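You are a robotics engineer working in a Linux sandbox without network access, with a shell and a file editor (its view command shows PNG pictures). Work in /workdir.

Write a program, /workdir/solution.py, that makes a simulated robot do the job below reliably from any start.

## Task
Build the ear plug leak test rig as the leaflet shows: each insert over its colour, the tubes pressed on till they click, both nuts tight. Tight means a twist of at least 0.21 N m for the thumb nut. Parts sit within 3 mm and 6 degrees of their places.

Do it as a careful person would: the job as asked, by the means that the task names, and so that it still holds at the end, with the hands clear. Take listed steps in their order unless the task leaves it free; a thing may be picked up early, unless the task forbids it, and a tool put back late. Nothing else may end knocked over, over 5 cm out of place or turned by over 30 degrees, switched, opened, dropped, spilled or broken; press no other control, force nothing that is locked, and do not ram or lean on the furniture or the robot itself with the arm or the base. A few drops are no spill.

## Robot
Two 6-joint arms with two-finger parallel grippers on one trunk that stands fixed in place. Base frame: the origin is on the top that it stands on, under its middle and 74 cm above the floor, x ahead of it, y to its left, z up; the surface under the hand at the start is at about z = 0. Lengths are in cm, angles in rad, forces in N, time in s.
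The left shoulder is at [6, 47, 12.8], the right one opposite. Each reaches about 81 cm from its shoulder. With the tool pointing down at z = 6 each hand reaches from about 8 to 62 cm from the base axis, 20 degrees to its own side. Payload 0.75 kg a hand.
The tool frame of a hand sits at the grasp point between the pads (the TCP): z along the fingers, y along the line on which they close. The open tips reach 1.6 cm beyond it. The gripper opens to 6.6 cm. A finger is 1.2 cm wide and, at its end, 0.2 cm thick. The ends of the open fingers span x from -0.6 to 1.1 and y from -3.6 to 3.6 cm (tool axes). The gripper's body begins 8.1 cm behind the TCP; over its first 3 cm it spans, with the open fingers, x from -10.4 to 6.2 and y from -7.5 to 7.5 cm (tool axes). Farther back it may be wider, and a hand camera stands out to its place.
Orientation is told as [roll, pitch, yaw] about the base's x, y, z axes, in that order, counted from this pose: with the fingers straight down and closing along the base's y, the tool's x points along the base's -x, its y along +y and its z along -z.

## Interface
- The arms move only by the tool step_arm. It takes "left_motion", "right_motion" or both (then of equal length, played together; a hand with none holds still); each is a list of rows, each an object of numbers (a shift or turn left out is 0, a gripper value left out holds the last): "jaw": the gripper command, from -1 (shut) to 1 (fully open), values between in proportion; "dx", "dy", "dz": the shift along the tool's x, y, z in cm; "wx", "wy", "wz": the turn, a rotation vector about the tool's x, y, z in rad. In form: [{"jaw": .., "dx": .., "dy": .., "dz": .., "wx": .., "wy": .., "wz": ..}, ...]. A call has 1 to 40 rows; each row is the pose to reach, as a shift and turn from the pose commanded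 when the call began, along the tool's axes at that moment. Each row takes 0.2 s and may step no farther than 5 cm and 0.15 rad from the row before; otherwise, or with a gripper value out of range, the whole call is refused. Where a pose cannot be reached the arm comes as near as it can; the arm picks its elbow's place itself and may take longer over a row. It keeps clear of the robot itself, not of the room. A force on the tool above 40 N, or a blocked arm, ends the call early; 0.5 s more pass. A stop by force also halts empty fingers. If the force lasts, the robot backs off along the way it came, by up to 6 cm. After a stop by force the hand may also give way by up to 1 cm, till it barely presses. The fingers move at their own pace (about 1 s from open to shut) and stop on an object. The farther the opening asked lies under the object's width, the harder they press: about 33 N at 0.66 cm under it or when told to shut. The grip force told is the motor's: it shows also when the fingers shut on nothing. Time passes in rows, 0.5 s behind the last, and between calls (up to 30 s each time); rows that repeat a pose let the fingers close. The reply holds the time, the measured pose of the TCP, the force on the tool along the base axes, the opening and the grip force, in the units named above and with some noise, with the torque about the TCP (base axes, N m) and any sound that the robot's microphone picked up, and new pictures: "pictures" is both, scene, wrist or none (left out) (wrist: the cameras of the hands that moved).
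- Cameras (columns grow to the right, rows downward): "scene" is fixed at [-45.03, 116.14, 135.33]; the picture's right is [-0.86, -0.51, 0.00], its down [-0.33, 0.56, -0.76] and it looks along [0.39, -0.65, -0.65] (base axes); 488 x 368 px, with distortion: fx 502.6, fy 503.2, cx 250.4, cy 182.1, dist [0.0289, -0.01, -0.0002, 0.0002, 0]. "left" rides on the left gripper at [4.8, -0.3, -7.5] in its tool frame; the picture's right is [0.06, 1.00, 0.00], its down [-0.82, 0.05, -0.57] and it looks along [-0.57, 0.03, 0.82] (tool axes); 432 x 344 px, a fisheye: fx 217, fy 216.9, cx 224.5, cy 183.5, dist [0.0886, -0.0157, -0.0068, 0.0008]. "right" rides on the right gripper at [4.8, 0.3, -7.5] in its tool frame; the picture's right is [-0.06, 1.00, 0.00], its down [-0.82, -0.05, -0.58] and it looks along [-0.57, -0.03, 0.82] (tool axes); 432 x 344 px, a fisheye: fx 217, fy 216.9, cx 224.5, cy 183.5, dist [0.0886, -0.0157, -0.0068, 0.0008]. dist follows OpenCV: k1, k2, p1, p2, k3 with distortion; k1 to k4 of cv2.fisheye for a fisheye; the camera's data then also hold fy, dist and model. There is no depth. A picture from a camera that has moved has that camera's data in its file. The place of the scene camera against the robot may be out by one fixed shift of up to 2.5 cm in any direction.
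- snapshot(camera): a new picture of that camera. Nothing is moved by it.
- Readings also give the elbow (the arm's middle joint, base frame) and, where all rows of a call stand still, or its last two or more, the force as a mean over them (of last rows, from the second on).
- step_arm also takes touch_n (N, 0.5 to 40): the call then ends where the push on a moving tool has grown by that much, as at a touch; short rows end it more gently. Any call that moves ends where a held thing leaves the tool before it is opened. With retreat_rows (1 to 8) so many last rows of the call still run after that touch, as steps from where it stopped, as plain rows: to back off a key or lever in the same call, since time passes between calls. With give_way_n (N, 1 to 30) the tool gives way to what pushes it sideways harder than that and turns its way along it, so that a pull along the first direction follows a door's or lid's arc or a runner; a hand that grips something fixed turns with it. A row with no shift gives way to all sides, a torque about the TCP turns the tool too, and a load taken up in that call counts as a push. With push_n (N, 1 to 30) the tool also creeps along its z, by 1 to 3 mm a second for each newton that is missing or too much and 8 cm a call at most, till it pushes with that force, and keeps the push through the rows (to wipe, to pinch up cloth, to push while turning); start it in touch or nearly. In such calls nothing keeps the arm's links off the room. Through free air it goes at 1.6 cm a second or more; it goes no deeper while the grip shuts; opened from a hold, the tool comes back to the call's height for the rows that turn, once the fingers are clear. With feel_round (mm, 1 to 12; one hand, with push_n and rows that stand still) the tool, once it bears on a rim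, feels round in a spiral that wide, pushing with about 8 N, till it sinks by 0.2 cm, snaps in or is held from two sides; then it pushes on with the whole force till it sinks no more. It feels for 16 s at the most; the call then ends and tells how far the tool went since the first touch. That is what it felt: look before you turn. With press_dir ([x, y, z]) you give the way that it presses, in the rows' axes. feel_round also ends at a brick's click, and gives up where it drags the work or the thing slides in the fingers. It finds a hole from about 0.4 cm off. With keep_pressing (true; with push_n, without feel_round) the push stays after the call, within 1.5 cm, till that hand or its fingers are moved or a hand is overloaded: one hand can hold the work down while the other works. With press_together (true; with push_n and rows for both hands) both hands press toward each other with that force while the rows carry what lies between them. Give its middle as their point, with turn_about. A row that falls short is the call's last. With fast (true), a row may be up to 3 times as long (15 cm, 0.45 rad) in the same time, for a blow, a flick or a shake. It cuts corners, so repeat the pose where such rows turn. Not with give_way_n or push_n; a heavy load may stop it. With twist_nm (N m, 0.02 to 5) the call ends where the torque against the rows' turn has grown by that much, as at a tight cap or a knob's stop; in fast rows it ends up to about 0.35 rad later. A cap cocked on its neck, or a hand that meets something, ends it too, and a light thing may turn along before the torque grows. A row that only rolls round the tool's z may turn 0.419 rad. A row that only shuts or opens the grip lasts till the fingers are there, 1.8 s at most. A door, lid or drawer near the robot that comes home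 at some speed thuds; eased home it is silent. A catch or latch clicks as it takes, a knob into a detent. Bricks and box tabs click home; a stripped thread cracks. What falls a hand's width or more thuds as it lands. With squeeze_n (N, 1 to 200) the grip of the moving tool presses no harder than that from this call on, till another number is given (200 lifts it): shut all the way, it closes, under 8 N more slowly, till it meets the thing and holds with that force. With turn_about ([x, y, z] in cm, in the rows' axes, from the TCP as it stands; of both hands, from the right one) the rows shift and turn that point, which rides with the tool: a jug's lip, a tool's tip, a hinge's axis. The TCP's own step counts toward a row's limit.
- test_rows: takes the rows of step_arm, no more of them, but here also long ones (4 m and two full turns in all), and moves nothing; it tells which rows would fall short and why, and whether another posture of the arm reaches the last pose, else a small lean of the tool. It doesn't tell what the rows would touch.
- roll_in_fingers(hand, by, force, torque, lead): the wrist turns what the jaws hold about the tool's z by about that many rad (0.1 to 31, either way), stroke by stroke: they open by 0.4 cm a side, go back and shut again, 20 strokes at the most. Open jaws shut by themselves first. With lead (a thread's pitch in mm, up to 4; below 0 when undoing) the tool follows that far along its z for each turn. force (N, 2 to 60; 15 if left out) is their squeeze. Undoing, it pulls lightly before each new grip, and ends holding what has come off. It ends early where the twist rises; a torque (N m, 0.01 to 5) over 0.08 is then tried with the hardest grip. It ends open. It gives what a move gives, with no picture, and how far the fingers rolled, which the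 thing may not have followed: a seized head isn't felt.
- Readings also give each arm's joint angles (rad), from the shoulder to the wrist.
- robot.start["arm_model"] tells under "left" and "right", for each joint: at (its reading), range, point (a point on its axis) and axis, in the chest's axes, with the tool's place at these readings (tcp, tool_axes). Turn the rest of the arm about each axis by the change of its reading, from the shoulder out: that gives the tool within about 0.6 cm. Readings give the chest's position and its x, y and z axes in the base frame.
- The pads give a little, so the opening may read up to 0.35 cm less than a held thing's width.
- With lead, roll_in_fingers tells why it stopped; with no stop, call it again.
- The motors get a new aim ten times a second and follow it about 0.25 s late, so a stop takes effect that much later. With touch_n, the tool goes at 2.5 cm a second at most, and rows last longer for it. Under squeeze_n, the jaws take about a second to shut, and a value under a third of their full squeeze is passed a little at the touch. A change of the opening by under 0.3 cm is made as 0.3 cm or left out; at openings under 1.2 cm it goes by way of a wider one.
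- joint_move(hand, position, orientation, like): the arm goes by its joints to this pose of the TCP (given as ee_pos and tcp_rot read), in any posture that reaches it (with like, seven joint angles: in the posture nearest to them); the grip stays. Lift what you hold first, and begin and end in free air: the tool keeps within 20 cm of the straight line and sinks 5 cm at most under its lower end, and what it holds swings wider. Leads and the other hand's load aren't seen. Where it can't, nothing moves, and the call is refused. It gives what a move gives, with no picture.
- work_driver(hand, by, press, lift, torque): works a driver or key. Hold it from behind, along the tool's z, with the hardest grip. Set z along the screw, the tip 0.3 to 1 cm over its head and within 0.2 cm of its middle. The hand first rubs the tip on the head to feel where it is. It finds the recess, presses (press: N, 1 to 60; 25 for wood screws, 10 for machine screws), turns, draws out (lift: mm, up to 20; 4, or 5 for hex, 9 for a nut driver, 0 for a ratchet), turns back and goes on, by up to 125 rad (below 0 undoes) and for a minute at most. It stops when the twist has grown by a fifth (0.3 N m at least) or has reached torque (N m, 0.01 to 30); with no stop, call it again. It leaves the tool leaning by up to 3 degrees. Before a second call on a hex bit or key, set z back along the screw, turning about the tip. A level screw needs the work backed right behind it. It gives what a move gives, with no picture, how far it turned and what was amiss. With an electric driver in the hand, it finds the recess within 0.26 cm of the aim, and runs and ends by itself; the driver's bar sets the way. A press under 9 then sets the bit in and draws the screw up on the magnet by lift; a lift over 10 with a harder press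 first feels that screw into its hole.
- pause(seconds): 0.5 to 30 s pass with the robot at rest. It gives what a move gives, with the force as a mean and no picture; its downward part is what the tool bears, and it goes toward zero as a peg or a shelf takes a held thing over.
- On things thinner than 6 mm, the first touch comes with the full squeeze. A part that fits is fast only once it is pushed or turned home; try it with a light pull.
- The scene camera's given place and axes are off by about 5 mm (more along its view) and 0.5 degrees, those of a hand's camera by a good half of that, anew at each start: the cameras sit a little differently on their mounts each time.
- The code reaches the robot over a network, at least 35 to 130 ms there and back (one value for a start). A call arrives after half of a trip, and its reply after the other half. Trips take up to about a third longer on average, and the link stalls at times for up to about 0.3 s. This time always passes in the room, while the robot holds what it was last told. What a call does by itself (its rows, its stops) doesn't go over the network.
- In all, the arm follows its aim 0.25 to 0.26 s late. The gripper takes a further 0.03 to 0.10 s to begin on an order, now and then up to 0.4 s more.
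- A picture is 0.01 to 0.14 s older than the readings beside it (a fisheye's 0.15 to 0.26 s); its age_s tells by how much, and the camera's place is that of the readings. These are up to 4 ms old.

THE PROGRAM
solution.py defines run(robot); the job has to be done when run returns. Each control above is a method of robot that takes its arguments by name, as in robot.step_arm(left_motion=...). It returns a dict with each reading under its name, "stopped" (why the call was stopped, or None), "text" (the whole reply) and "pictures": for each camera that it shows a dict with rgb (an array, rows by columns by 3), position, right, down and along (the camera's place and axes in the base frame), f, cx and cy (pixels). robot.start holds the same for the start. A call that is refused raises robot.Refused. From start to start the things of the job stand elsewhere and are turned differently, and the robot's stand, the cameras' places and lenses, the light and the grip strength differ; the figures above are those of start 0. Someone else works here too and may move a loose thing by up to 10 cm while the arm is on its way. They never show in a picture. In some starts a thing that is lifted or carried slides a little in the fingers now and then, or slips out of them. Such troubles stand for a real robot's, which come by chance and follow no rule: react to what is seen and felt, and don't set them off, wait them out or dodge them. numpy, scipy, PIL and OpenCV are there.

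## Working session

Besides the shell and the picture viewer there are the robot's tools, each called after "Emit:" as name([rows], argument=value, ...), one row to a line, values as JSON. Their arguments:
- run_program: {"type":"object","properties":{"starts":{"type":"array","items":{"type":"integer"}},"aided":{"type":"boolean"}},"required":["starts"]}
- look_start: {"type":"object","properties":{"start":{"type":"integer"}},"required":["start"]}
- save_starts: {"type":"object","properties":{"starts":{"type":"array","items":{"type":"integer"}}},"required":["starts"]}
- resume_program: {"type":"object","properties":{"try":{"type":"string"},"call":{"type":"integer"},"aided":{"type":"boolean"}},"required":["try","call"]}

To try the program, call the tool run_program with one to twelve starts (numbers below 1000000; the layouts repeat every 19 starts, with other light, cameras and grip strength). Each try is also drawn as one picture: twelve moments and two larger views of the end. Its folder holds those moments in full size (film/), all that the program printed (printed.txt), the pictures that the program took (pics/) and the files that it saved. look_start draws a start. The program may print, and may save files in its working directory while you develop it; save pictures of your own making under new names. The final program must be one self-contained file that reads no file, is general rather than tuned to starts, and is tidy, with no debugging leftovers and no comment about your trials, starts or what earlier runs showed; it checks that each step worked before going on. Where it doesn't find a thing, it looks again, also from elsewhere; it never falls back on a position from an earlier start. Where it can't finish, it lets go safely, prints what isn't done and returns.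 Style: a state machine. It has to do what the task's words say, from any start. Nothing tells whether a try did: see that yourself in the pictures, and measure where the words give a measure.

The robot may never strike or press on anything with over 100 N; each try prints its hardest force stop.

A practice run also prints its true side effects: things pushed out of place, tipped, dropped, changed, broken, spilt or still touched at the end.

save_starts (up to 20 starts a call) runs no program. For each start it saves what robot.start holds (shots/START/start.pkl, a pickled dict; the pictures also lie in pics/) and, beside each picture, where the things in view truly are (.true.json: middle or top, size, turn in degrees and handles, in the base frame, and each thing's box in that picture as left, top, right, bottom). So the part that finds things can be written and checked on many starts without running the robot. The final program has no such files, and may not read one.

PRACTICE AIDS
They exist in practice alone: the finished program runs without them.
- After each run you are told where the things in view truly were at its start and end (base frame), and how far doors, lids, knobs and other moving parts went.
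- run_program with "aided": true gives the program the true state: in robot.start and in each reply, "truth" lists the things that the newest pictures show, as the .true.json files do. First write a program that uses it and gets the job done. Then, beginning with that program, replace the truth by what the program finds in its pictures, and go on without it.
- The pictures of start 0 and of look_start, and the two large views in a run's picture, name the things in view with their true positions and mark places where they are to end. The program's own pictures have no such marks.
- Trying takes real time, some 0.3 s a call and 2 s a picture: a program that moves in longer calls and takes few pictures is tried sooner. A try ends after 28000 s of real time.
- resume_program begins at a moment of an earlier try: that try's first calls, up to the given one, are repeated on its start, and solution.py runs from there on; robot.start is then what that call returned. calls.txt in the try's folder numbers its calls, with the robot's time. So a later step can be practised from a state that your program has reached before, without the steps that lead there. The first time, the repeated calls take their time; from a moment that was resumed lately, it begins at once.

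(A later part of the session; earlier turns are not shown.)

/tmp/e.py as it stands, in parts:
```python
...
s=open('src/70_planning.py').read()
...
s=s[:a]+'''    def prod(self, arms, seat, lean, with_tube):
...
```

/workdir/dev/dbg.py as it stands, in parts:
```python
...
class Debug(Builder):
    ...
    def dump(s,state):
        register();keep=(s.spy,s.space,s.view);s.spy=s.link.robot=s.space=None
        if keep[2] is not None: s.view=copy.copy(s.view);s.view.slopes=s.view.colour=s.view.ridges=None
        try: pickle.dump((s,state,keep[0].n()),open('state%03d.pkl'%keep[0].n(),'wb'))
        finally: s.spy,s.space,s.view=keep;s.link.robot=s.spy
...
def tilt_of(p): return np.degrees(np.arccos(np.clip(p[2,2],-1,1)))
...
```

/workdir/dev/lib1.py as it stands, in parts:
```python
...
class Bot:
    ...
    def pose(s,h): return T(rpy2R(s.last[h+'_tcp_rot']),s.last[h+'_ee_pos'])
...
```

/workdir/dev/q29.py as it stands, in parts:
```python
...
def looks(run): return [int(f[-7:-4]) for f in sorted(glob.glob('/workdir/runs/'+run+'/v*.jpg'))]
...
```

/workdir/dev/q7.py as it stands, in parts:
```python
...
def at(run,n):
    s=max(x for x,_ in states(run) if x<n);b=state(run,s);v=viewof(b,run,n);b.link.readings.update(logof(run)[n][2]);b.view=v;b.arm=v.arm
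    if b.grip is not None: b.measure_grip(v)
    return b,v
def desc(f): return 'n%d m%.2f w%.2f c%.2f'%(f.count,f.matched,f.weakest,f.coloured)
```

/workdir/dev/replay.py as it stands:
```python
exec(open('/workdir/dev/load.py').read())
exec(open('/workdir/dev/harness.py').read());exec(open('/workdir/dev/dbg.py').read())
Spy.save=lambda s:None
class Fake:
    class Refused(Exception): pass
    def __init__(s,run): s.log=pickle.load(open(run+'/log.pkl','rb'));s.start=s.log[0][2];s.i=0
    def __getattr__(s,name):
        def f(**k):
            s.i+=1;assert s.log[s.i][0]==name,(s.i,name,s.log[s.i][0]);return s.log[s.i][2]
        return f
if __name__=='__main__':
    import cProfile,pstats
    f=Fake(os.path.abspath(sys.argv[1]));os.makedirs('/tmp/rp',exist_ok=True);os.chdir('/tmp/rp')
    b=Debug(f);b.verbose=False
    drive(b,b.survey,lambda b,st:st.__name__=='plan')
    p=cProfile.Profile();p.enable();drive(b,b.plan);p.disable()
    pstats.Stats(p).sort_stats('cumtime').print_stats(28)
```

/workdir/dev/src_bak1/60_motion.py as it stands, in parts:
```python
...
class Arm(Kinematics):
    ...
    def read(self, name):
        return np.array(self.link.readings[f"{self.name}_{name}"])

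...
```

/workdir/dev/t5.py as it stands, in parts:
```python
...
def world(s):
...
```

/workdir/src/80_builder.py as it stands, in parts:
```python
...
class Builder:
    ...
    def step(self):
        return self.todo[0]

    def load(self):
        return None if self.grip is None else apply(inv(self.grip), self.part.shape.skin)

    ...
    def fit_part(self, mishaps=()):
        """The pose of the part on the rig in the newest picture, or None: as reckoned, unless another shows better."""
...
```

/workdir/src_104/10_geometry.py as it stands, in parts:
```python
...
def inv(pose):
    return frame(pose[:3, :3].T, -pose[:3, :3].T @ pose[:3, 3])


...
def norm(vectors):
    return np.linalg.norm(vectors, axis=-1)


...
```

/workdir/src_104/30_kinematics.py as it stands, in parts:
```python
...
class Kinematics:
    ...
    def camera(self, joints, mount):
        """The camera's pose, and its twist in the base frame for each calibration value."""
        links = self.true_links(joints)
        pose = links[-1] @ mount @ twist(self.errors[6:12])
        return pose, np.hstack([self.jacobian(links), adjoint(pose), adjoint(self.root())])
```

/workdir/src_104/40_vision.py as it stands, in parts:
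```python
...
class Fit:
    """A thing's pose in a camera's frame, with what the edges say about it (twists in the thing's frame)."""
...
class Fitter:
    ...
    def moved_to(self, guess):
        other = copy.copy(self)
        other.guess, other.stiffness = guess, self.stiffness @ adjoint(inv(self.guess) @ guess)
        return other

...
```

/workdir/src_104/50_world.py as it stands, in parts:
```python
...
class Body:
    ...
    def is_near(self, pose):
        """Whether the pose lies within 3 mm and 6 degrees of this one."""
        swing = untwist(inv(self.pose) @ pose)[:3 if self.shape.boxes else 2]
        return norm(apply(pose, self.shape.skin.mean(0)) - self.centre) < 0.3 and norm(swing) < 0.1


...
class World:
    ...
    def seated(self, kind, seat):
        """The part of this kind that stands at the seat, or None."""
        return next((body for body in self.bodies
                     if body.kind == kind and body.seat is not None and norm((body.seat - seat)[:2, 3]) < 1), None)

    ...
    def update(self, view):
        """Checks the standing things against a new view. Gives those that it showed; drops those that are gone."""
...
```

```bash
cd /workdir && ls runs/104_start190 | head -40; ls runs/104_start190 | grep -c jpg; ls runs/104_start190/v*.jpg | tr '\n' ' ' | sed 's#runs/104_start190/##g' | cut -c1-900; cat dev/dbg.py
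```

```text
calls.txt
film
film.png
log.pkl
log.txt
pics
printed.txt
solution.py
state000.pkl
state038.pkl
state041.pkl
state049.pkl
state051.pkl
state053.pkl
state066.pkl
state073.pkl
state076.pkl
state084.pkl
state086.pkl
state088.pkl
state1089.pkl
state1091.pkl
state1093.pkl
state1098.pkl
state1105.pkl
state1108.pkl
state111.pkl
state1116.pkl
state1118.pkl
state1120.pkl
state118.pkl
state122.pkl
state1265.pkl
state1267.pkl
state1269.pkl
state1271.pkl
state130.pkl
state132.pkl
state134.pkl
state1415.pkl
193
v041.jpg v049.jpg v051.jpg v053.jpg v065.jpg v073.jpg v076.jpg v084.jpg v086.jpg v088.jpg v094.jpg v100.jpg v1008.jpg v1017.jpg v1026.jpg v1035.jpg v1044.jpg v1053.jpg v1062.jpg v1071.jpg v1080.jpg v1089.jpg v1091.jpg v1093.jpg v1105.jpg v1108.jpg v1116.jpg v1118.jpg v1120.jpg v1129.jpg v1138.jpg v1147.jpg v1156.jpg v1165.jpg v1174.jpg v118.jpg v1183.jpg v1192.jpg v1201.jpg v1210.jpg v122.jpg v1220.jpg v1229.jpg v1238.jpg v1247.jpg v1256.jpg v1265.jpg v1267.jpg v1269.jpg v1271.jpg v1280.jpg v1289.jpg v1298.jpg v130.jpg v1307.jpg v1316.jpg v132.jpg v1325.jpg v1334.jpg v134.jpg v1343.jpg v1352.jpg v1361.jpg v1370.jpg v1379.jpg v1388.jpg v1397.jpg v1406.jpg v1415.jpg v1417.jpg v1419.jpg v1421.jpg v1422.jpg v143.jpg v151.jpg v154.jpg v162.jpg v164.jpg v166.jpg v172.jpg v180.jpg v184.jpg v192.jpg v194.jpg v196.jpg v201.jpg v209.jpg v212.jpg v215.jpg v218.jpg v221.jpg v225.jpg v234.jpg v236.jp
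def rd(a,name): return np.array(a.link.readings[f"{a.name}_{name}"])
Arm.read=rd
def overlay(b,view,name,extra=(),k=2):
    o=cv2.resize(view.lens['rgb'][...,::-1],None,fx=k,fy=k,interpolation=cv2.INTER_CUBIC);C=inv(view.camera())
    items=[(x.shape,C@x.pose,(0,0,255)) for x in b.world.bodies]+[(s,p,(255,0,255)) for s,p in list(view.loads)+list(extra)]
    for i,(s,p,col) in enumerate(items):
        f=Fitter(view,s,'grey',p,p,np.ones(6),[(a,c) for j,(a,c,_) in enumerate(items) if j!=i])
        for u in f.edges(p).pixels: cv2.circle(o,tuple((((u+.5)*k-.5)*16).astype(int)),10,col,-1,cv2.LINE_AA,4)
    cv2.putText(o,name,(4,16),0,0.6,(0,255,255),1);cv2.imwrite(name+'.jpg',o)
_call=Link.call
def call(l,name,**k):
    r=_call(l,name,**k)
    if r['stopped'] or extra(r): print('   #%d %s'%(l.robot.n(),name),r['stopped'] or '',*extra(r))
    return r
Link.call=call
_straight=Arm.straight
def straight(a,pose,step,**k):
    _straight(a,pose,step,**k);M=a.tool(a.joints)
    if Debug.verbose: print('   #%d z %.2f err'%(a.link.robot.n(),pose[2,3]),((M-pose)[:3,3]*10).round(1),'F',a.read('force'),'w',a.opening)
Arm.straight=straight
_push=Arm.push
def push(a,pose,f0,f):
    c=a.link.clicked;_push(a,pose,f0,f)
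    if Debug.pushes or c!=a.link.clicked: print('   push',f,((a.tool(a.joints)-pose)[:3,3]*10).round(1),a.read('force'),a.opening)
Arm.push=push
_turn=Builder.turn_nut
def turn_nut(b,angle,speed):
    _turn(b,angle,speed);print('%.2f'%b.arm.torque,end=' ')
Builder.turn_nut=turn_nut
def register():
    m=types.ModuleType(__name__);m.__dict__.update(globals());sys.modules[__name__]=m
class Debug(Builder):
    verbose=False;pushes=False
    def __init__(s,robot):
        s.spy=Spy(robot);super().__init__(s.spy);s.t0=time.time()
    def n(s): return s.spy.n()
    def dump(s,state):
        register();keep=(s.spy,s.space,s.view);s.spy=s.link.robot=s.space=None
        if keep[2] is not None: s.view=copy.copy(s.view);s.view.slopes=s.view.colour=s.view.ridges=None
        try: pickle.dump((s,state,keep[0].n()),open('state%03d.pkl'%keep[0].n(),'wb'))
        finally: s.spy,s.space,s.view=keep;s.link.robot=s.spy
    @staticmethod
    def resume(robot,path):
        register();s,state,n=pickle.load(open(path,'rb'));s.spy=s.link.robot=Spy(robot);s.spy.first=n;s.t0=time.time()
        fresh=Builder(s.spy)
        if 'arm' not in s.__dict__: s.arm=s.pick.arm
        for k,v in fresh.__dict__.items(): s.__dict__.setdefault(k,v)
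        for k,v in fresh.world.__dict__.items(): s.world.__dict__.setdefault(k,v)
        s.world.base.shape.pitch=0
        for x in s.world.bodies+s.world.retired+[s.part]:
            if x is not None and x.kind!="base": x.shape=SHAPES[x.kind]
        key=lambda x:(x.verb,x.kind,x.tone,round(x.seat[0,3],1));keys=[key(x) for x in STEPS];s.todo=[STEPS[keys.index(key(x))] if x.verb!='tighten' else STEPS[k-len(s.todo)] for k,x in enumerate(s.todo)]
        s.space=Space([x for x in s.world.bodies if x is not s.part])
        if s.view is not None:
            v=s.view;w=View(v.arm,{**s.link.readings,'pictures':{v.arm.name:v.lens}});v.arm.mounts.pop();v.slopes,v.colour=w.slopes,w.colour;v.classify(s.table_colour)
        return s,getattr(s,state)
    def look(s):
        g=s.grip;P=s.world.base.pose if s.world.base else None;old=list(s.world.bodies)
        try: shown=super().look()
        finally: overlay(s,s.view,'v%03d'%s.n())
        d=untwist(inv(P)@s.world.base.pose)
        gd=None if g is None else untwist(g@inv(s.grip))*np.r_[[57.3]*3,[10]*3]
        print('   #%d look'%s.n(),''.join('B' if x.kind=='base' else x.kind[0] for x in shown),*(['base d %.1f %.1f %.1f'%(d[3]*10,d[4]*10,np.degrees(d[2]))] if norm(d[3:])>0.03 else []),*(['grip d',gd.round(1)] if g is not None and abs(gd).max()>0.8 else []),*(['UNSEEN'] if g is not None and not s.grip_seen else []),*(['miss',(s.misses()*[10,10,1]).round(2).tolist(),'Fz',s.arm.read('force')[2]] if g is not None and s.drop and norm(s.misses()[0,:2])<1 else []),*['GONE '+x.kind for x in old if x not in s.world.bodies])
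        return shown
def drive(b,state,stop=lambda b,st:False,quiet=False):
    out=sys.stdout;notes=[]
    if quiet: sys.stdout=open('log.txt','w',buffering=1)
    try:
        while state:
            b.dump(state.__name__)
            if stop(b,state): break
            print('#%d t%.0f/%.0f %s %s'%(b.n(),b.link.readings['time'],time.time()-b.t0,state.__name__,b.step if b.todo else ''),flush=True)
            st=state
            try: state=state()
            except Setback as e: notes.append('#%d %s %s: %s'%(b.n(),st.__name__,b.step.kind if b.todo else '',str(e)[:70]));print('SETBACK',end=' ');state=b.after(e);continue
            if state==b.approach or st==b.reroute: print('   ',b.drop.arm.name,b.part.centre,'cost %.1f %.1f'%(b.pick.cost,b.drop.cost),'tilt %.0f'%np.degrees(np.arctan2(-b.drop.grip[0,2],-b.drop.grip[2,2])),'h',b.pick.height,b.drop.height,'' if b.spot is None else b.spot[:2,3])
            if st==b.survey: print('   unfound',b.world.unfound)
    except Exception: print(traceback.format_exc()[-1200:]);notes.append(traceback.format_exc()[-500:])
    finally:
        b.spy.save();sys.stdout=out
        if quiet: print('left',len(b.todo),'real %.0f s'%(time.time()-b.t0));print('\n'.join([x for k,x in enumerate(notes) if k==0 or x.split(' ',1)[1]!=notes[k-1].split(' ',1)[1]][:14]))
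def tilt_of(p): return np.degrees(np.arccos(np.clip(p[2,2],-1,1)))
_recognise=World.recognise
def recognise(w,views,guess,**kw):
    T=[];_s=w.sight
    def sight(v,body,*a): T.append(body);return _s(v,body,*a)
    w.sight=sight
    try: r=_recognise(w,views,guess,**kw)
    finally: del w.sight
    if guess.fallen:
        e={}
        for t in T: k=int(round(tilt_of(t.pose)));e[k]=max(e.get(k,0),int(t.evidence()))
        print('   recognise',guess.kind,guess.centre,e,None if r is None else (r.centre,'tilt %.0f'%tilt_of(r.pose),len(r.sightings)))
    return r
World.recognise=recognise
```

```bash
cd /workdir && cat src/40_vision.py | sed -n 95,247p
```

```text
                        for a in np.arange(8) * np.pi / 8]
            pure = [np.where(self.clear, np.maximum(strength[k] - 0.7 * strength[k - 4], 0), np.float32(1)) for k in range(8)]
            self.ridges = np.array([cv2.GaussianBlur(layer, (0, 0), 1.5) for layer in pure])
        return self.ridges


class Edges(NamedTuple):
    """The edge points of a thing that are in sight."""
    points: np.ndarray
    runs: np.ndarray      # the thing's axis along which each edge runs
    printed: np.ndarray
    pixels: np.ndarray
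    normals: np.ndarray
    jacobian: np.ndarray  # how far each pixel moves along its normal with the thing's pose


@dataclass
class Fit:
    """A thing's pose in a camera's frame, with what the edges say about it (twists in the thing's frame)."""
    pose: np.ndarray
    information: np.ndarray = None
    target: np.ndarray = None
    count: int = 0       # edge points in sight
    matched: float = 0   # the share of them that lies on an edge
    weakest: float = 0   # that share for the edges of the worst direction or end
    coloured: float = 0  # the share of the surface in sight that has the thing's colour
    whole: bool = False  # both ends are in sight

    def plausible(self):
        """Enough for a thing that is expected just there."""
        return self.count >= 20 and self.matched > 0.45 and self.weakest > 0.33

    def good(self):
        crisp = self.count >= 45 and self.matched > 0.72 and self.weakest > 0.5
        return self.plausible() and self.matched > 0.55 and (self.coloured > 0.5 or crisp)

    def sure(self):
        """Enough to move the whole rig by."""
        return self.good() and self.count > 80 and self.matched > 0.7

    def beats(self, other):
        return self.good() and (self.matched > other.matched + 0.1 or not other.plausible())

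    def merit(self):
        return self.count * self.matched * self.good()


class Fitter:
    """Fits one shape to one view, near a guess. All poses are in the camera's frame."""

    EDGE_SIGMA = 0.7

    def __init__(self, view, shape, tone, guess, axes, sigma, blockers=()):
        self.view, self.shape, self.tone, self.guess, self.blockers = view, shape, tone, guess, blockers
        self.stiffness = adjoint(inv(axes) @ guess) / np.asarray(sigma)[:, None]

    def moved_to(self, guess):
        other = copy.copy(self)
        other.guess, other.stiffness = guess, self.stiffness @ adjoint(inv(self.guess) @ guess)
        return other

    def in_sight(self, points):
        seen = (points[:, 2] > 0.5) & self.view.pick(self.view.clear, self.view.project(points))
        for shape, pose in self.blockers:
            if seen.any():
                seen[seen] = ~shape.hides(inv(pose)[:3, 3], apply(inv(pose), points[seen]), grow=0.05)
        return seen

    def edges(self, pose):
        eye = inv(pose)[:3, 3]
        points, tangents, printed = self.shape.outline(eye)
        seen = ~self.shape.hides(eye, points) & self.in_sight(apply(pose, points))
        points, tangents = points[seen], tangents[seen]
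        pixels = self.view.project(apply(pose, points))
        slopes = np.stack([self.view.project(apply(pose, points + 0.01 * axis)) - pixels for axis in np.eye(3)], 1) / 0.01
        along = np.einsum("nk,nkd->nd", tangents, slopes)
        normals = unit(along)[:, ::-1] * (-1, 1)
        pull = np.einsum("nkd,nd->nk", slopes, normals)
        edges = Edges(points, abs(tangents).argmax(1), printed[seen], pixels, normals, np.c_[np.cross(points, pull), pull])
        return Edges(*(column[norm(along) > 0.22 * norm(pull)] for column in edges))  # none that is seen end on

    def surface(self, pose):
        """Points a little inside the thing that nothing else covers."""
        middle = self.shape.skin.mean(0)
        points = middle + 0.75 * (self.shape.skin[self.shape.skin[:, 2] < 9] - middle)
        return points[self.in_sight(apply(pose, points))]

    def refine(self, pose, reaches=(4, 3, 2, 2)):
        prior = self.stiffness.T @ self.stiffness
        for reach in reaches:
            points, runs, printed, pixels, normals, jacobian = self.edges(pose)
            if len(pixels) < 12:
                return Fit(pose)
            offsets, found = self.view.find_edges(pixels, normals, printed, reach)
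            step = np.zeros(6)
            for _ in range(4):
                weights = found / (1 + (4 * (offsets - jacobian @ step) / reach) ** 2) / self.EDGE_SIGMA ** 2
                information = jacobian.T @ (weights[:, None] * jacobian)
                pull = jacobian.T @ (weights * offsets)
                step = np.linalg.solve(information + prior, pull - prior @ untwist(inv(self.guess) @ pose))
            pose = pose @ twist(step)
        target = np.linalg.solve(information + 0.05 * prior, pull - information @ step)
        range_sigma = norm(pose[:3, 3]) * 0.3 / (np.ptp(pixels, axis=0).max() + 1)
        noise = np.diag([0.002] * 3 + [0.04] * 3) ** 2
        noise[3:, 3:] += range_sigma ** 2 * np.outer(unit(pose[:3, 3]), unit(pose[:3, 3]))
        noise = adjoint(inv(pose)) @ noise @ adjoint(inv(pose)).T
        hits = found & (abs(offsets - jacobian @ step) < 1.0)
        ends = self.shape.ends(points)
        ways = [runs == axis for axis in range(3 if len(ends) > 1 else 2)]  # a small thing's flanks tell little
        weakest = min((hits[group].sum() + 3) / (group.sum() + 4) for group in ends + ways)
        return Fit(pose, np.linalg.solve(np.eye(6) + information @ noise, information), target, len(pixels),
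                   hits.mean(), weakest, self.share(pose, self.tone), min(map(sum, ends)) >= 8)

    def share(self, pose, tone):
        """How much of the thing's place shows this material; low where little of it is in sight."""
        tones = self.view.pick(self.view.tones, self.view.project(apply(pose, self.surface(pose))))
        return np.sum(tones == TONE_INDEX[tone]) / (np.sum(tones != UNCLEAR) + 3)

    def search(self):
        """The pose within the guess's doubt that best lies on edges and on the thing's colour."""
        points, _, _, _, normals, _ = self.edges(self.guess)
        if len(points) < 12:
            return self.guess
        rng = np.random.default_rng(0)
        keep = rng.permutation(len(points))[:120]
        direction = np.rint(np.arctan2(normals[keep, 1], normals[keep, 0]) * 8 / np.pi).astype(int) % 8
        probes = np.vstack([points[keep], rng.permutation(self.surface(self.guess))[:30]])
        ridges, toned = self.view.ridge_maps(), self.view.tones == TONE_INDEX[self.tone]
        mean, scatter, scale = np.zeros(6), np.eye(6), np.linalg.inv(self.stiffness)
        for count in (1500, 1000, 500, 400, 400, 300, 300):
            trials = rng.multivariate_normal(mean, scatter, count)
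            twists = trials @ scale.T
            moved = probes @ Rotation.from_rotvec(twists[:, :3]).as_matrix().transpose(0, 2, 1) + twists[:, None, 3:]
            index = np.clip(np.rint(self.view.project(apply(self.guess, moved))), 0, self.view.size - 1).astype(int)
            on_edge, inside = index[:, :len(keep)], index[:, len(keep):]
            score = ridges[direction, on_edge[..., 1], on_edge[..., 0]].mean(1) - 0.03 * (trials ** 2).sum(1)
            score += 3 * toned[inside[..., 1], inside[..., 0]].sum(1) / max(inside.shape[1], 1)
            best = trials[np.argsort(-score)[:30]]
            mean, scatter = best.mean(0), 1.5 * np.cov(best.T) + 0.001 * np.eye(6)
        return self.guess @ twist(scale @ mean)

    def run(self, thorough=False):
        fit = self.refine(self.guess)
        if thorough or fit.matched < 0.75 or not fit.good():
            fit = max(fit, self.refine(self.search(), (3, 2, 2)), key=Fit.merit)
        if self.shape.pitch and 0.5 < fit.matched < 0.9:  # it fits nearly as well one hole farther on
            for guess in [fit.pose @ shift(x=way * self.shape.pitch) for way in (-1, 1)]:
                rival = self.moved_to(guess).refine(guess)
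                if rival.matched > max(fit.matched + 0.1, 0.87) and rival.merit() > max(fit.count * fit.matched, 70):
                    fit = rival
        return fit
```

```bash
cd /workdir && R=runs/104_start190; python dev/mont.py dev/m.png 3 0.6 $R/v151.jpg $R/v166.jpg $R/v180.jpg $R/v212.jpg $R/v215.jpg $R/v218.jpg $R/v221.jpg $R/v238.jpg $R/v247.jpg; cat dev/q7.py; cat src/50_world.py | sed -n 1,110p
```

```text
exec(open('/workdir/dev/q6.py').read().split("if __name__=='__main__':\n  for run")[0])
def at(run,n):
    s=max(x for x,_ in states(run) if x<n);b=state(run,s);v=viewof(b,run,n);b.link.readings.update(logof(run)[n][2]);b.view=v;b.arm=v.arm
    if b.grip is not None: b.measure_grip(v)
    return b,v
def desc(f): return 'n%d m%.2f w%.2f c%.2f'%(f.count,f.matched,f.weakest,f.coloured)
# ------------------------------------------------------------------------------------- world

@dataclass(eq=False)
class Body:
    kind: str
    tone: str
    pose: np.ndarray
    seat: np.ndarray = None  # its pose on the base, once it is part of the rig
    fallen: bool = False     # it may lie on something else
    sightings: list = field(default_factory=list)  # (arm, joints, mount, fit) since it last moved

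    def __post_init__(self):
        self.shape = SHAPES[self.kind]

    @property
    def centre(self):
        return apply(self.pose, self.shape.skin.mean(0))

    def freedom(self):
        """How far it may be from its reckoned pose: turns about the x, y and z of the table, and shifts along them."""
        lean = 1.0 if self.fallen and self.kind not in TIPPED else 1e-5
        return lean, lean, 1.0, 30, 30, 30 if self.fallen else 1e-5

    def settle(self):
        """Takes a fallen thing to rest on the bare table, unless it shows to lie higher."""
        pose, rest, skin = self.pose, RESTING[self.kind][0], self.shape.skin
        if self.kind not in TIPPED:
            x, y = (self.pose @ inv(rest))[:2, 0]
            pose = shift(*self.centre[:2]) @ turn(z=np.arctan2(y, x)) @ rest
        pose = shift(z=-apply(pose, skin)[:, 2].min()) @ pose
        if (apply(self.pose, skin) - apply(pose, skin))[:, 2].max() < 0.6:
            self.pose, self.fallen = pose, False

    def evidence(self):
        return sum(fit.count * (fit.matched - 0.25) for *_, fit in self.sightings)

    def is_near(self, pose):
        """Whether the pose lies within 3 mm and 6 degrees of this one."""
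        swing = untwist(inv(self.pose) @ pose)[:3 if self.shape.boxes else 2]
        return norm(apply(pose, self.shape.skin.mean(0)) - self.centre) < 0.3 and norm(swing) < 0.1


# How each thing lies on the table: its pose from the middle of its footprint, and that footprint.
LYING_TUBE = shift(x=-4.0, z=1.55) @ turn(y=np.pi / 2)
LEANING_LEAFLET = shift(y=-4.0, z=0.53) @ turn(x=np.pi / 3)
RESTING = {"leaflet": (LEANING_LEAFLET, 42.0, 8.0), "deck": (np.eye(4), 22.4, 5.0), "bar": (np.eye(4), 22.4, 4.0),
           "tray": (np.eye(4), 15.6, 4.4), "tube": (LYING_TUBE, 8.0, 3.2), "insert": (np.eye(4), 3.4, 3.4),
           "nut": (np.eye(4), 2.6, 2.6)}
# The same for things that have fallen so that they stand on edge or on end.
UPENDED = {"deck": (shift(y=0.5, z=2.5) @ turn(x=np.pi / 2), 22.4, 2.4), "tube": (np.eye(4), 3.4, 3.4),
           "bar": (shift(y=0.6, z=2.0) @ turn(x=np.pi / 2), 22.4, 2.2)}
TIPPED = {"insert": (53, 90, 122.5), "nut": (90, 180)}  # the other tilts at which a part comes to rest, in degrees
INVENTORY = [(kind, "grey") for kind in ("leaflet", "deck", "bar", "tray", "tube", "tube", "tube")]
INVENTORY += [("insert", colour) for colour in LABELS] + [("nut", "brass")] * 2
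# What belongs to the robot and stands on the table: the trunk and the feet of the arms.
FIXTURES = [Body("trunk", "grey", np.eye(4))] + [Body("foot", "grey", shift(6.0, y)) for y in (-47.0, 47.0)]
CELL = 0.4
GRID = np.stack(np.meshgrid(np.arange(-16, 68, CELL), np.arange(-64, 64, CELL), [1.0]), -1)[:, :, 0]


def resting_poses(kind):
    """For each way in which a thing can lie, the usual one first: the poses about the origin that differ."""
    rest, length, width = RESTING[kind]
    ways = [[turn(z=yaw) @ rest for yaw in np.arange(1 if length == width else 8) * np.pi / 8]]
    for tilt in TIPPED.get(kind, ()):
        skin = apply(turn(y=np.radians(tilt)), SHAPES[kind].skin)
        rest = shift(-skin[:, 0].mean(), 0, -skin[:, 2].min()) @ turn(y=np.radians(tilt))
        ways.append([turn(z=yaw) @ rest for yaw in np.arange(1 if tilt == 180 else 8) * np.pi / 4])
    return ways


class TopView:
    """Several views merged into a plan of the table, to find things by their footprints."""

    def __init__(self, views, tall):
        cells = GRID.reshape(-1, 3)
        self.votes = {name: np.zeros(len(cells)) for name in [*TONES, "dark", "all"]}
        for view in views:
            camera = view.camera()
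            local = apply(inv(camera), cells)
            pixels = view.project(local)
            seen = (local[:, 2] > 0) & view.pick(view.clear, pixels) & (norm(local) < 2.2 * camera[2, 3])
            for body in tall:
                eye = apply(inv(body.pose), camera[:3, 3])
                seen[seen] = ~body.shape.hides(eye, apply(inv(body.pose), cells[seen]), grow=0.5)
            weight = seen * (camera[2, 3] / norm(local)) ** 4
            tones = view.pick(view.tones, pixels)
            for name, index in TONE_INDEX.items():
                self.votes[name] += weight * (tones == index)
            self.votes["dark"] += weight * (tones == TONE_INDEX["grey"]) * (view.pick(view.colour, pixels)[:, 2] < -0.3)
            self.votes["all"] += weight
        self.known = self.votes["all"] > 0

    def erase(self, body):
        self.known &= body.shape.distance(apply(inv(body.pose), GRID.reshape(-1, 3))) > 0.8

    def candidates(self, kind, tone, count, rest, length, width):
        """The likeliest poses of a thing that rests in the given way, best first."""
        votes = {"bar": self.votes["dark"], "deck": self.votes["grey"] - self.votes["dark"]}.get(kind, self.votes[tone])
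        share = (self.known * votes / (self.votes["all"] + 1e-9)).reshape(GRID.shape[:2]).astype(np.float32)
        known = self.known.reshape(share.shape).astype(np.float32)
        reach = int((np.hypot(length, width) / 2 + 2.5) / CELL)
        x, y = np.meshgrid(*[CELL * np.arange(-reach, reach + 1)] * 2)
        yaws = [0.0] if length == width else np.arange(-np.pi, 0, 2.0 / max(length, 15))
        best, best_yaw = np.zeros(share.shape), np.zeros(share.shape)
        for yaw in yaws:
            along, across = x * np.cos(yaw) + y * np.sin(yaw), y * np.cos(yaw) - x * np.sin(yaw)
            outside = np.maximum(abs(along) - length / 2, abs(across) - width / 2)
            border = (outside > 0.3) & (outside < 1.8) & ((across < 0) | (kind != "leaflet"))
            inner, outer = ((zone / zone.sum()).astype(np.float32) for zone in (outside < 0, border))
```

View /workdir/dev/m.png

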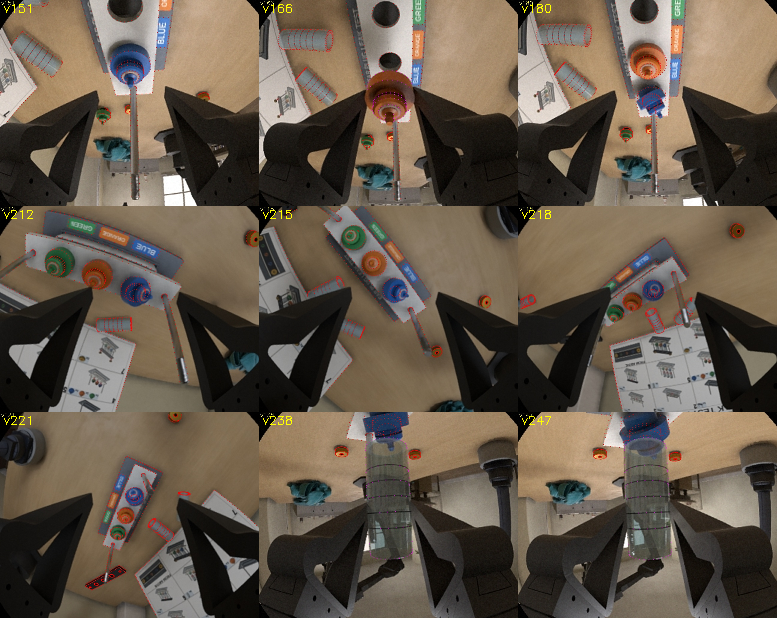

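```bash
cd /workdir && cat dev/q6.py | head -40; cat > dev/q40.py <<'E'
exec(open('/workdir/dev/q7.py').read())
run='104_start190'
for n in (209,212,215,218,221):
    b,v=at(run,n) if n>209 else at(run,210-1)
    b.todo=[s for s in b.todo if not (s.verb=='fit' and s.kind=='insert')]
    b.part=part=b.world.seated('insert',b.step.seat)
    seat=b.world.base.pose@b.step.seat
    b.world.update(v)
    mishaps=[seat@m@inv(seat)@part.pose for m in b.step.mishaps()]
    f=b.world.fitter(v,part,0.1).run()
    fitter=b.world.fitter(v,part,0.3,0.12)
    o=max((fitter.moved_to(inv(v.camera())@p).run() for p in mishaps),key=Fit.merit)
    p=b.fit_part(mishaps)
    print(n,b.step,'dist %.0f'%norm(v.camera()[:3,3]-part.centre),desc(f),'| mishap',desc(o),'tilt %.0f'%tilt_of(v.camera()@o.pose),'| ->',None if p is None else (part.is_near(p),'tilt %.0f'%tilt_of(p)))
E
python dev/q40.py
```

```text
exec(open('/workdir/dev/st.py').read())
def states(run):
    return [(int(w[0][1:]),w[2]) for w in (l.split() for l in open(f'/workdir/runs/{run}/log.txt')) if len(w)>2 and w[0][0]=='#' and w[1][0]=='t' and '/' in w[1]]
import re as _re
def states(run):
    return [(int(a),b) for a,b in _re.findall(r'#(\d+) t\d+/\d+ (\w+)',open(f'/workdir/runs/{run}/log.txt').read())]
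if __name__=='__main__':
  for run in sys.argv[1:]:
    S=states(run);L=logof(run)
    for (s,nm),(e,_) in zip(S,S[1:]):
        if nm not in('run_down','tighten'): continue
        b=state(run,s);o=[];ang=0;prev=None
        if nm=='tighten': b.part=min([x for x in b.world.bodies if x.kind=='nut'],key=lambda x:norm((x.seat-b.step.seat)[:3,3]))
        for n in range(s+1,e+1):
            r=L[n][2];arm=[a for a in b.arms if a.name+'_motion' in L[n][1] or L[n][1].get('hand')==a.name][0];b.arm=arm;b.link.readings.update(r)
            if prev is not None and arm.squeezing and prev[1]: d=arm.spun-prev[0];ang+=d;b.sink_nut(LEAD*d)
            prev=arm.spun,arm.squeezing
            if r.get('pictures') and nm=='run_down':
                b.view=viewof(b,run,n);b.world.update(b.view);p=b.fit_part(0.3)
                o.append('--' if p is None else '%.0f'%((p[2,3]-b.part.pose[2,3])*100))
        print(run[-2:],nm[:3],b.step.seat[0,3],'%.1f rad'%ang,' '.join(o))
        if run.endswith('40') and s>660: break
    _logs.clear()
209 check the blue insert at x = -5.2 dist 9 n0 m0.00 w0.00 c0.00 | mishap n0 m0.00 w0.00 c0.00 tilt 23 | -> None
212 check the blue insert at x = -5.2 dist 17 n126 m0.41 w0.39 c0.88 | mishap n140 m0.79 w0.73 c0.88 tilt 43 | -> (np.False_, 'tilt 43')
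215 check the blue insert at x = -5.2 dist 21 n70 m0.69 w0.68 c0.90 | mishap n88 m0.67 w0.67 c0.93 tilt 6 | -> (np.True_, 'tilt 0')
218 check the blue insert at x = -5.2 dist 24 n72 m0.53 w0.48 c0.64 | mishap n90 m0.66 w0.66 c0.80 tilt 31 | -> (np.False_, 'tilt 15')
221 check the blue insert at x = -5.2 dist 28 n74 m0.72 w0.72 c0.89 | mishap n92 m0.75 w0.75 c0.83 tilt 38 | -> (np.True_, 'tilt 0')
```

```bash
cd /workdir && cat > dev/q41.py <<'E'
import glob,re,collections
tot=collections.Counter();multi=[]
for f in sorted(glob.glob('/workdir/runs/*/log*.txt')):
    run=f.split('/')[-2]
    if int(run[:3])<75: continue
    L=open(f).read().split('\n')
    for i,l in enumerate(L):
        m=re.match(r'#(\d+) t\S+ check (\w+) the (.*) at',l)
        if not m: continue
        j=i+1;looks=[]
        while j<len(L) and not re.match(r'(#\d+ t|SETBACK)',L[j]):
            k=re.match(r'\s+#(\d+) look',L[j])
            if k: looks.append(int(k[1]))
            j+=1
        kind=m[3].split()[-1];tot[m[2],kind,len(looks),L[j][:7]=='SETBACK']+=1
        if len(looks)>(1 if m[2]=='check' else 0): multi.append((run,f.split('/')[-1],int(m[1]),m[2],kind,looks,L[j][:7]=='SETBACK'))
for k in sorted(tot): print(k,tot[k])
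import pickle;pickle.dump(multi,open('/workdir/dev/multi.pkl','wb'));print(len(multi))
E
python dev/q41.py; cat dev/st.py
```

```text
('check', 'insert', 0, False) 139
('check', 'insert', 1, False) 40
('check', 'insert', 4, False) 2
('check', 'insert', 4, True) 3
('fit', 'bar', 0, False) 59
('fit', 'deck', 0, False) 63
('fit', 'deck', 0, True) 1
('fit', 'deck', 1, False) 1
('fit', 'deck', 4, True) 1
('fit', 'insert', 0, False) 186
('fit', 'insert', 4, True) 1
('fit', 'nut', 0, False) 114
('fit', 'nut', 1, False) 3
('fit', 'nut', 3, False) 1
('fit', 'nut', 4, True) 5
('fit', 'tray', 0, False) 64
('fit', 'tray', 4, True) 1
('fit', 'tube', 0, False) 179
('fit', 'tube', 1, False) 1
19
exec(open('/workdir/dev/replay.py').read().split("if __name__")[0])
import types
_m=types.ModuleType('<run_path>');_m.__dict__.update(globals());sys.modules['<run_path>']=_m
_logs={}
def state(run,n):
    return upgrade(pickle.load(open(f'/workdir/runs/{run}/state{n:03d}.pkl','rb'))[0])
def logof(run):
    if run not in _logs:
        L=pickle.load(open(f'/workdir/runs/{run}/log.pkl','rb'));first=min(int(f[-7:-4]) for f in glob.glob(f'/workdir/runs/{run}/state*.pkl'));_logs[run]={first+i:x for i,x in enumerate(L)}
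    return _logs[run]
def viewof(b,run,n):
    r=logof(run)[n][2];arm=[a for a in b.arms if a.name in r['pictures']][0];v=View(arm,r);v.classify(b.table_colour);return v
def draw(v,items,box=None,k=3,gamma=0.7):
    o=cv2.resize((255*(v.lens['rgb'][...,::-1]/255.)**gamma).astype(np.uint8),None,fx=k,fy=k,interpolation=cv2.INTER_CUBIC)
    for s,p in items:
        f=Fitter(v,s,'grey',p,p,np.ones(6));_,_,pr,px,nm,_=f.edges(p)
        if not len(px): continue
        off,fd=v.find_edges(px,nm,pr,2)
        for u,a,b_ in zip(px,off,fd): cv2.circle(o,tuple((((u+.5)*k-.5)*16).astype(int)),22,(0,255,255) if b_ and abs(a)<1 else (255,0,255),-1,cv2.LINE_AA,4)
    return o if box is None else o[box[1]*k:box[3]*k,box[0]*k:box[2]*k]
```

```bash
cd /workdir && cut -c1-200 runs/104_start191/log.txt | grep -v "plan \|advance" | sed -n 1,110p
```

```text
#576 t1466/1791 level level the bar at x = 0.0
   #579 look Bl base d 0.4 -1.4 -1.1
     bar fit n 176 m 0.86 True [ 0.01 -0.01]
#579 t1475/1801 choose fit the nut at x = 9.8
    left [18.51 19.99  0.71] cost 0.5 0.5 tilt -0 h 5.5 5.5 [14.  0.]
#579 t1475/1824 approach fit the nut at x = 9.8
   #583 look Bn
#583 t1503/1843 grasp fit the nut at x = 9.8
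   #591 look B
#591 t1519/1856 carry fit the nut at x = 9.8
#591 t1519/1856 arrive fit the nut at x = 9.8
   #593 look  miss [[-1.0, -0.34, 5.58]] Fz -0.6
#593 t1525/1863 seat fit the nut at x = 9.8
#599 t1540/1875 release fit the nut at x = 9.8
   #606 look Bn base d -0.3 0.4 -0.0
#606 t1551/1886 choose fit the nut at x = 9.8
    right [13.99 -0.08  0.71] cost 0.5 1.0 tilt -0 h 5.5 3.75 
#606 t1551/1892 approach fit the nut at x = 9.8
   #610 look Bn
#610 t1571/1905 grasp fit the nut at x = 9.8
   #617 step_arm stopped in row 10 (right hand): the held thing left the tool; the commanded pose is now the measured one stopped in row 10 (right hand): the held thing left the tool; the commanded po
SETBACK Setback (fit the nut at x = 9.8): the arm has stopped (stopped in row 10 (right hand): the held thing left the tool; the commanded pose is now the measured one)
#617 t1589/1920 recover fit the nut at x = 9.8
   #624 look B
#624 t1600/1930 search fit the nut at x = 9.8
   #627 look B
   recognise nut [15.6  -1.2   0.71] {0: 0, 90: 89, 180: 26} (array([15.49, -1.2 ,  1.47]), 'tilt 90', 2)
   #630 look B
   #633 look B
   #636 look 
   recognise nut [15.49 -1.2   1.47] {0: 41, 90: 122, 180: 100} (array([15.47, -1.17,  1.47]), 'tilt 90', 3)
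#636 t1639/1976 choose fit the nut at x = 9.8
    left [15.47 -1.17  1.47] cost 1.8 0.6 tilt -80 h 5.5 5.5 [11.5 -1.5]
#636 t1639/1979 approach fit the nut at x = 9.8
   #641 look Bn
#641 t1666/1998 grasp fit the nut at x = 9.8
   #649 look B
#649 t1685/2016 carry fit the nut at x = 9.8
#649 t1685/2016 arrive fit the nut at x = 9.8
   #651 look  grip d [-0.4 -0.6 -0.   4.6 -0.3  1.6] miss [[1.38, -1.12, 5.1]] Fz -0.7
#651 t1690/2025 seat fit the nut at x = 9.8
#657 t1706/2039 release fit the nut at x = 9.8
   #664 look Bn
#664 t1718/2048 choose fit the nut at x = 9.8
    right [11.06 -0.44  1.47] cost 2.3 0.5 tilt 34 h 5.5 5.5 [ 20. -24.]
#664 t1718/2056 approach fit the nut at x = 9.8
   #669 look n
#669 t1745/2070 grasp fit the nut at x = 9.8
   #677 look  grip d [ -0.4 -41.8  -0.1   0.5   0.7 -11.9]
#677 t1764/2087 carry fit the nut at x = 9.8
#677 t1764/2087 arrive fit the nut at x = 9.8
SETBACK Setback (fit the nut at x = 9.8): the part has slid in the fingers, or its place has moved
#677 t1764/2087 recover fit the nut at x = 9.8
   #679 look 
#679 t1770/2098 reroute fit the nut at x = 9.8
    right [11.03 -0.4   1.47] cost 2.3 0.8 tilt 76 h 5.5 5.5 [ 19.29 -26.  ]
#679 t1770/2100 carry fit the nut at x = 9.8
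#679 t1770/2100 arrive fit the nut at x = 9.8
   #681 look  grip d [  0.1 -41.6   0.2  -4.7  -1.   -4.1] miss [[-4.99, 2.05, 5.26]] Fz 0.8
SETBACK Setback (fit the nut at x = 9.8): the part has slid in the fingers, or its place has moved
#681 t1779/2113 recover fit the nut at x = 9.8
   #683 look  miss [[-5.41, 1.29, 6.19]] Fz -3.0
#683 t1785/2121 reroute fit the nut at x = 9.8
    right [11.03 -0.4   1.47] cost 2.3 0.7 tilt 118 h 5.5 5.5 [ 19.5 -27.5]
#683 t1785/2123 carry fit the nut at x = 9.8
#683 t1785/2123 arrive fit the nut at x = 9.8
   #685 look B miss [[-0.71, 0.14, 5.58]] Fz -0.3
#685 t1794/2135 seat fit the nut at x = 9.8
#691 t1809/2151 release fit the nut at x = 9.8
   #698 look Bn
#698 t1821/2161 choose fit the nut at x = 9.8
    right [ 20.   -28.     1.47] cost 2.3 0.8 tilt -45 h 5.5 5.5 [ 20. -20.]
#698 t1821/2164 approach fit the nut at x = 9.8
   #702 look n
#702 t1838/2176 grasp fit the nut at x = 9.8
   #710 look  grip d [ 0.2  0.3  0.1  0.4  0.1 -1.5]
#710 t1857/2198 carry fit the nut at x = 9.8
#710 t1857/2198 arrive fit the nut at x = 9.8
   #713 look  miss [[1.2, -0.82, 5.47]] Fz -2.1
#713 t1872/2216 seat fit the nut at x = 9.8
#719 t1889/2234 release fit the nut at x = 9.8
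   #726 look n
#726 t1900/2245 choose fit the nut at x = 9.8
    right [ 20.19 -20.11   0.71] cost 1.2 1.9 tilt 17 h 5.5 3.75 
#726 t1900/2247 approach fit the nut at x = 9.8
   #729 look Bn
#729 t1913/2256 grasp fit the nut at x = 9.8
   #737 look B
#737 t1932/2272 carry fit the nut at x = 9.8
   #739 look Bl grip d [-0.   1.3  0.  -0.2 -0.1 -3.3] miss [[1.23, 1.7, 3.17]] Fz 2.7
#739 t1940/2281 arrive fit the nut at x = 9.8
   #741 look Bl base d 0.8 -1.4 -0.3 miss [[-0.35, 0.29, 3.79]] Fz -2.0
#741 t1944/2286 seat fit the nut at x = 9.8
   #749 look Bl base d -0.3 1.1 0.1 miss [[0.78, -0.15, 0.85]] Fz 6.4
#750 t1956/2306 release fit the nut at x = 9.8
   #757 look Bl
#757 t1968/2318 check fit the nut at x = 9.8
     fit fit the nut at x = 9.8 n 57 m 0.56 [-1. -2.] False
   #760 look Bl
     fit fit the nut at x = 9.8 n 65 m 0.58 [5. 3.] False
   #763 look Bl
     fit fit the nut at x = 9.8 n 65 m 0.55 [2. 1.] False
   #766 look Bl
     fit fit the nut at x = 9.8 n 66 m 0.70 [ 0. -0.] True
#766 t1992/2337 start_nut fit the nut at x = 9.8
   #770 look B
SETBACK Setback (fit the nut at x = 9.8): the fingers did not close on the nut
#778 t2016/2358 recover fit the nut at x = 9.8
   #780 look B
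#780 t2020/2361 check fit the nut at x = 9.8
```

```bash
cd /workdir && cut -c1-160 runs/104_start191/log.txt | grep -v "plan \|advance" | sed -n 111,150p; R=runs/104_start191; python - <<'E'
import cv2,numpy as np
R='/workdir/runs/104_start191/'
ims=[cv2.imread(R+'v%d.jpg'%n) for n in (741,749,757,760,763,766,770,780)]
ims=[cv2.resize(i,None,fx=0.55,fy=0.55,interpolation=cv2.INTER_AREA) for i in ims]
cv2.imwrite('/workdir/dev/m.png',np.vstack([np.hstack(ims[:4]),np.hstack(ims[4:])]))
E
python -c "
import pickle
for x in pickle.load(open('/workdir/dev/multi.pkl','rb')): print(x)"
```

```text
     fit fit the nut at x = 9.8 n 65 m 0.32 None False
   #783 look Bl
     fit fit the nut at x = 9.8 n 65 m 0.55 [-5.  9.] False
   #786 look Bl
     fit fit the nut at x = 9.8 n 65 m 0.40 [1. 2.] False
   #789 look Bl
     fit fit the nut at x = 9.8 n 65 m 0.55 [3. 1.] False
   #792 look Bl
     fit fit the nut at x = 9.8 n 66 m 0.71 [-0.  1.] False
SETBACK Setback (fit the nut at x = 9.8): the part is not in its place
#792 t2055/2390 recover fit the nut at x = 9.8
   #794 look Bln
#794 t2059/2394 choose fit the nut at x = 9.8
    right [ 36.06 -12.    17.65] cost 4.5 1.0 tilt -0 h 5.5 3.75 
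#794 t2059/2395 approach fit the nut at x = 9.8
   #797 look Bln
#797 t2070/2404 grasp fit the nut at x = 9.8
   #805 look Bl miss [[-0.32, -0.64, 4.63]] Fz 0.9
#805 t2091/2421 carry fit the nut at x = 9.8
   #807 look Bl miss [[-0.19, -0.22, 7.78]] Fz 0.5
#807 t2097/2429 arrive fit the nut at x = 9.8
   #809 look Bl grip d [-0.1 -0.1 -0.   0.6 -0.  -1.6] miss [[0.48, 0.61, 3.52]] Fz -0.5
#809 t2102/2439 seat fit the nut at x = 9.8
   #816 look Bl miss [[0.55, -0.63, 0.79]] Fz -2.1
#817 t2113/2453 release fit the nut at x = 9.8
   #824 look Bl
#824 t2125/2468 check fit the nut at x = 9.8
     fit fit the nut at x = 9.8 n 66 m 0.41 [ 2. -1.] False
   #827 look Bl
     fit fit the nut at x = 9.8 n 66 m 0.36 [ 6. -4.] False
   #830 look Bl
     fit fit the nut at x = 9.8 n 66 m 0.26 None False
   #833 look Bl
     fit fit the nut at x = 9.8 n 66 m 0.20 None False
   #836 look Bl
     fit fit the nut at x = 9.8 n 65 m 0.40 [-3.  3.] False
SETBACK Setback (fit the nut at x = 9.8): the part is not in its place
#836 t2159/2500 recover fit the nut at x = 9.8
   #838 look Bln
#838 t2164/2505 choose fit the nut at x = 9.8
('076_start126', 'log.txt', 192, 'fit', 'insert', [195, 198, 201, 205], True)
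('077_start136', 'log.txt', 628, 'fit', 'nut', [631], False)
('077_start140', 'log.txt', 82, 'fit', 'tray', [85, 88, 92, 95], True)
('078_start144', 'log.txt', 822, 'fit', 'nut', [825, 828, 831, 834], True)
('078_start145', 'log.txt', 122, 'fit', 'deck', [125], False)
('078_start145', 'log.txt', 551, 'fit', 'nut', [554, 557, 560, 563], True)
('078_start146', 'log.txt', 271, 'check', 'insert', [274, 277, 280, 283], False)
('078_start147', 'log.txt', 305, 'check', 'insert', [308, 311, 314, 318], True)
('078_start148', 'log.txt', 461, 'check', 'insert', [464, 467, 470, 473], True)
('083_start145', 'log.txt', 118, 'fit', 'deck', [121, 124, 128, 132], True)
('084_start146', 'log.txt', 271, 'check', 'insert', [274, 277, 280, 284], True)
('087_start173', 'log.txt', 696, 'fit', 'nut', [699, 702, 705, 708], True)
('104_start188', 'log0.txt', 339, 'fit', 'tube', [342], False)
('104_start190', 'log.txt', 209, 'check', 'insert', [212, 215, 218, 221], False)
('104_start191', 'log.txt', 757, 'fit', 'nut', [760, 763, 766], False)
('104_start191', 'log.txt', 780, 'fit', 'nut', [783, 786, 789, 792], True)
('104_start191', 'log.txt', 824, 'fit', 'nut', [827, 830, 833, 836], True)
('104_start192', 'log0.txt', 618, 'fit', 'nut', [621], False)
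('104_start196', 'log.txt', 712, 'fit', 'nut', [715], False)
```

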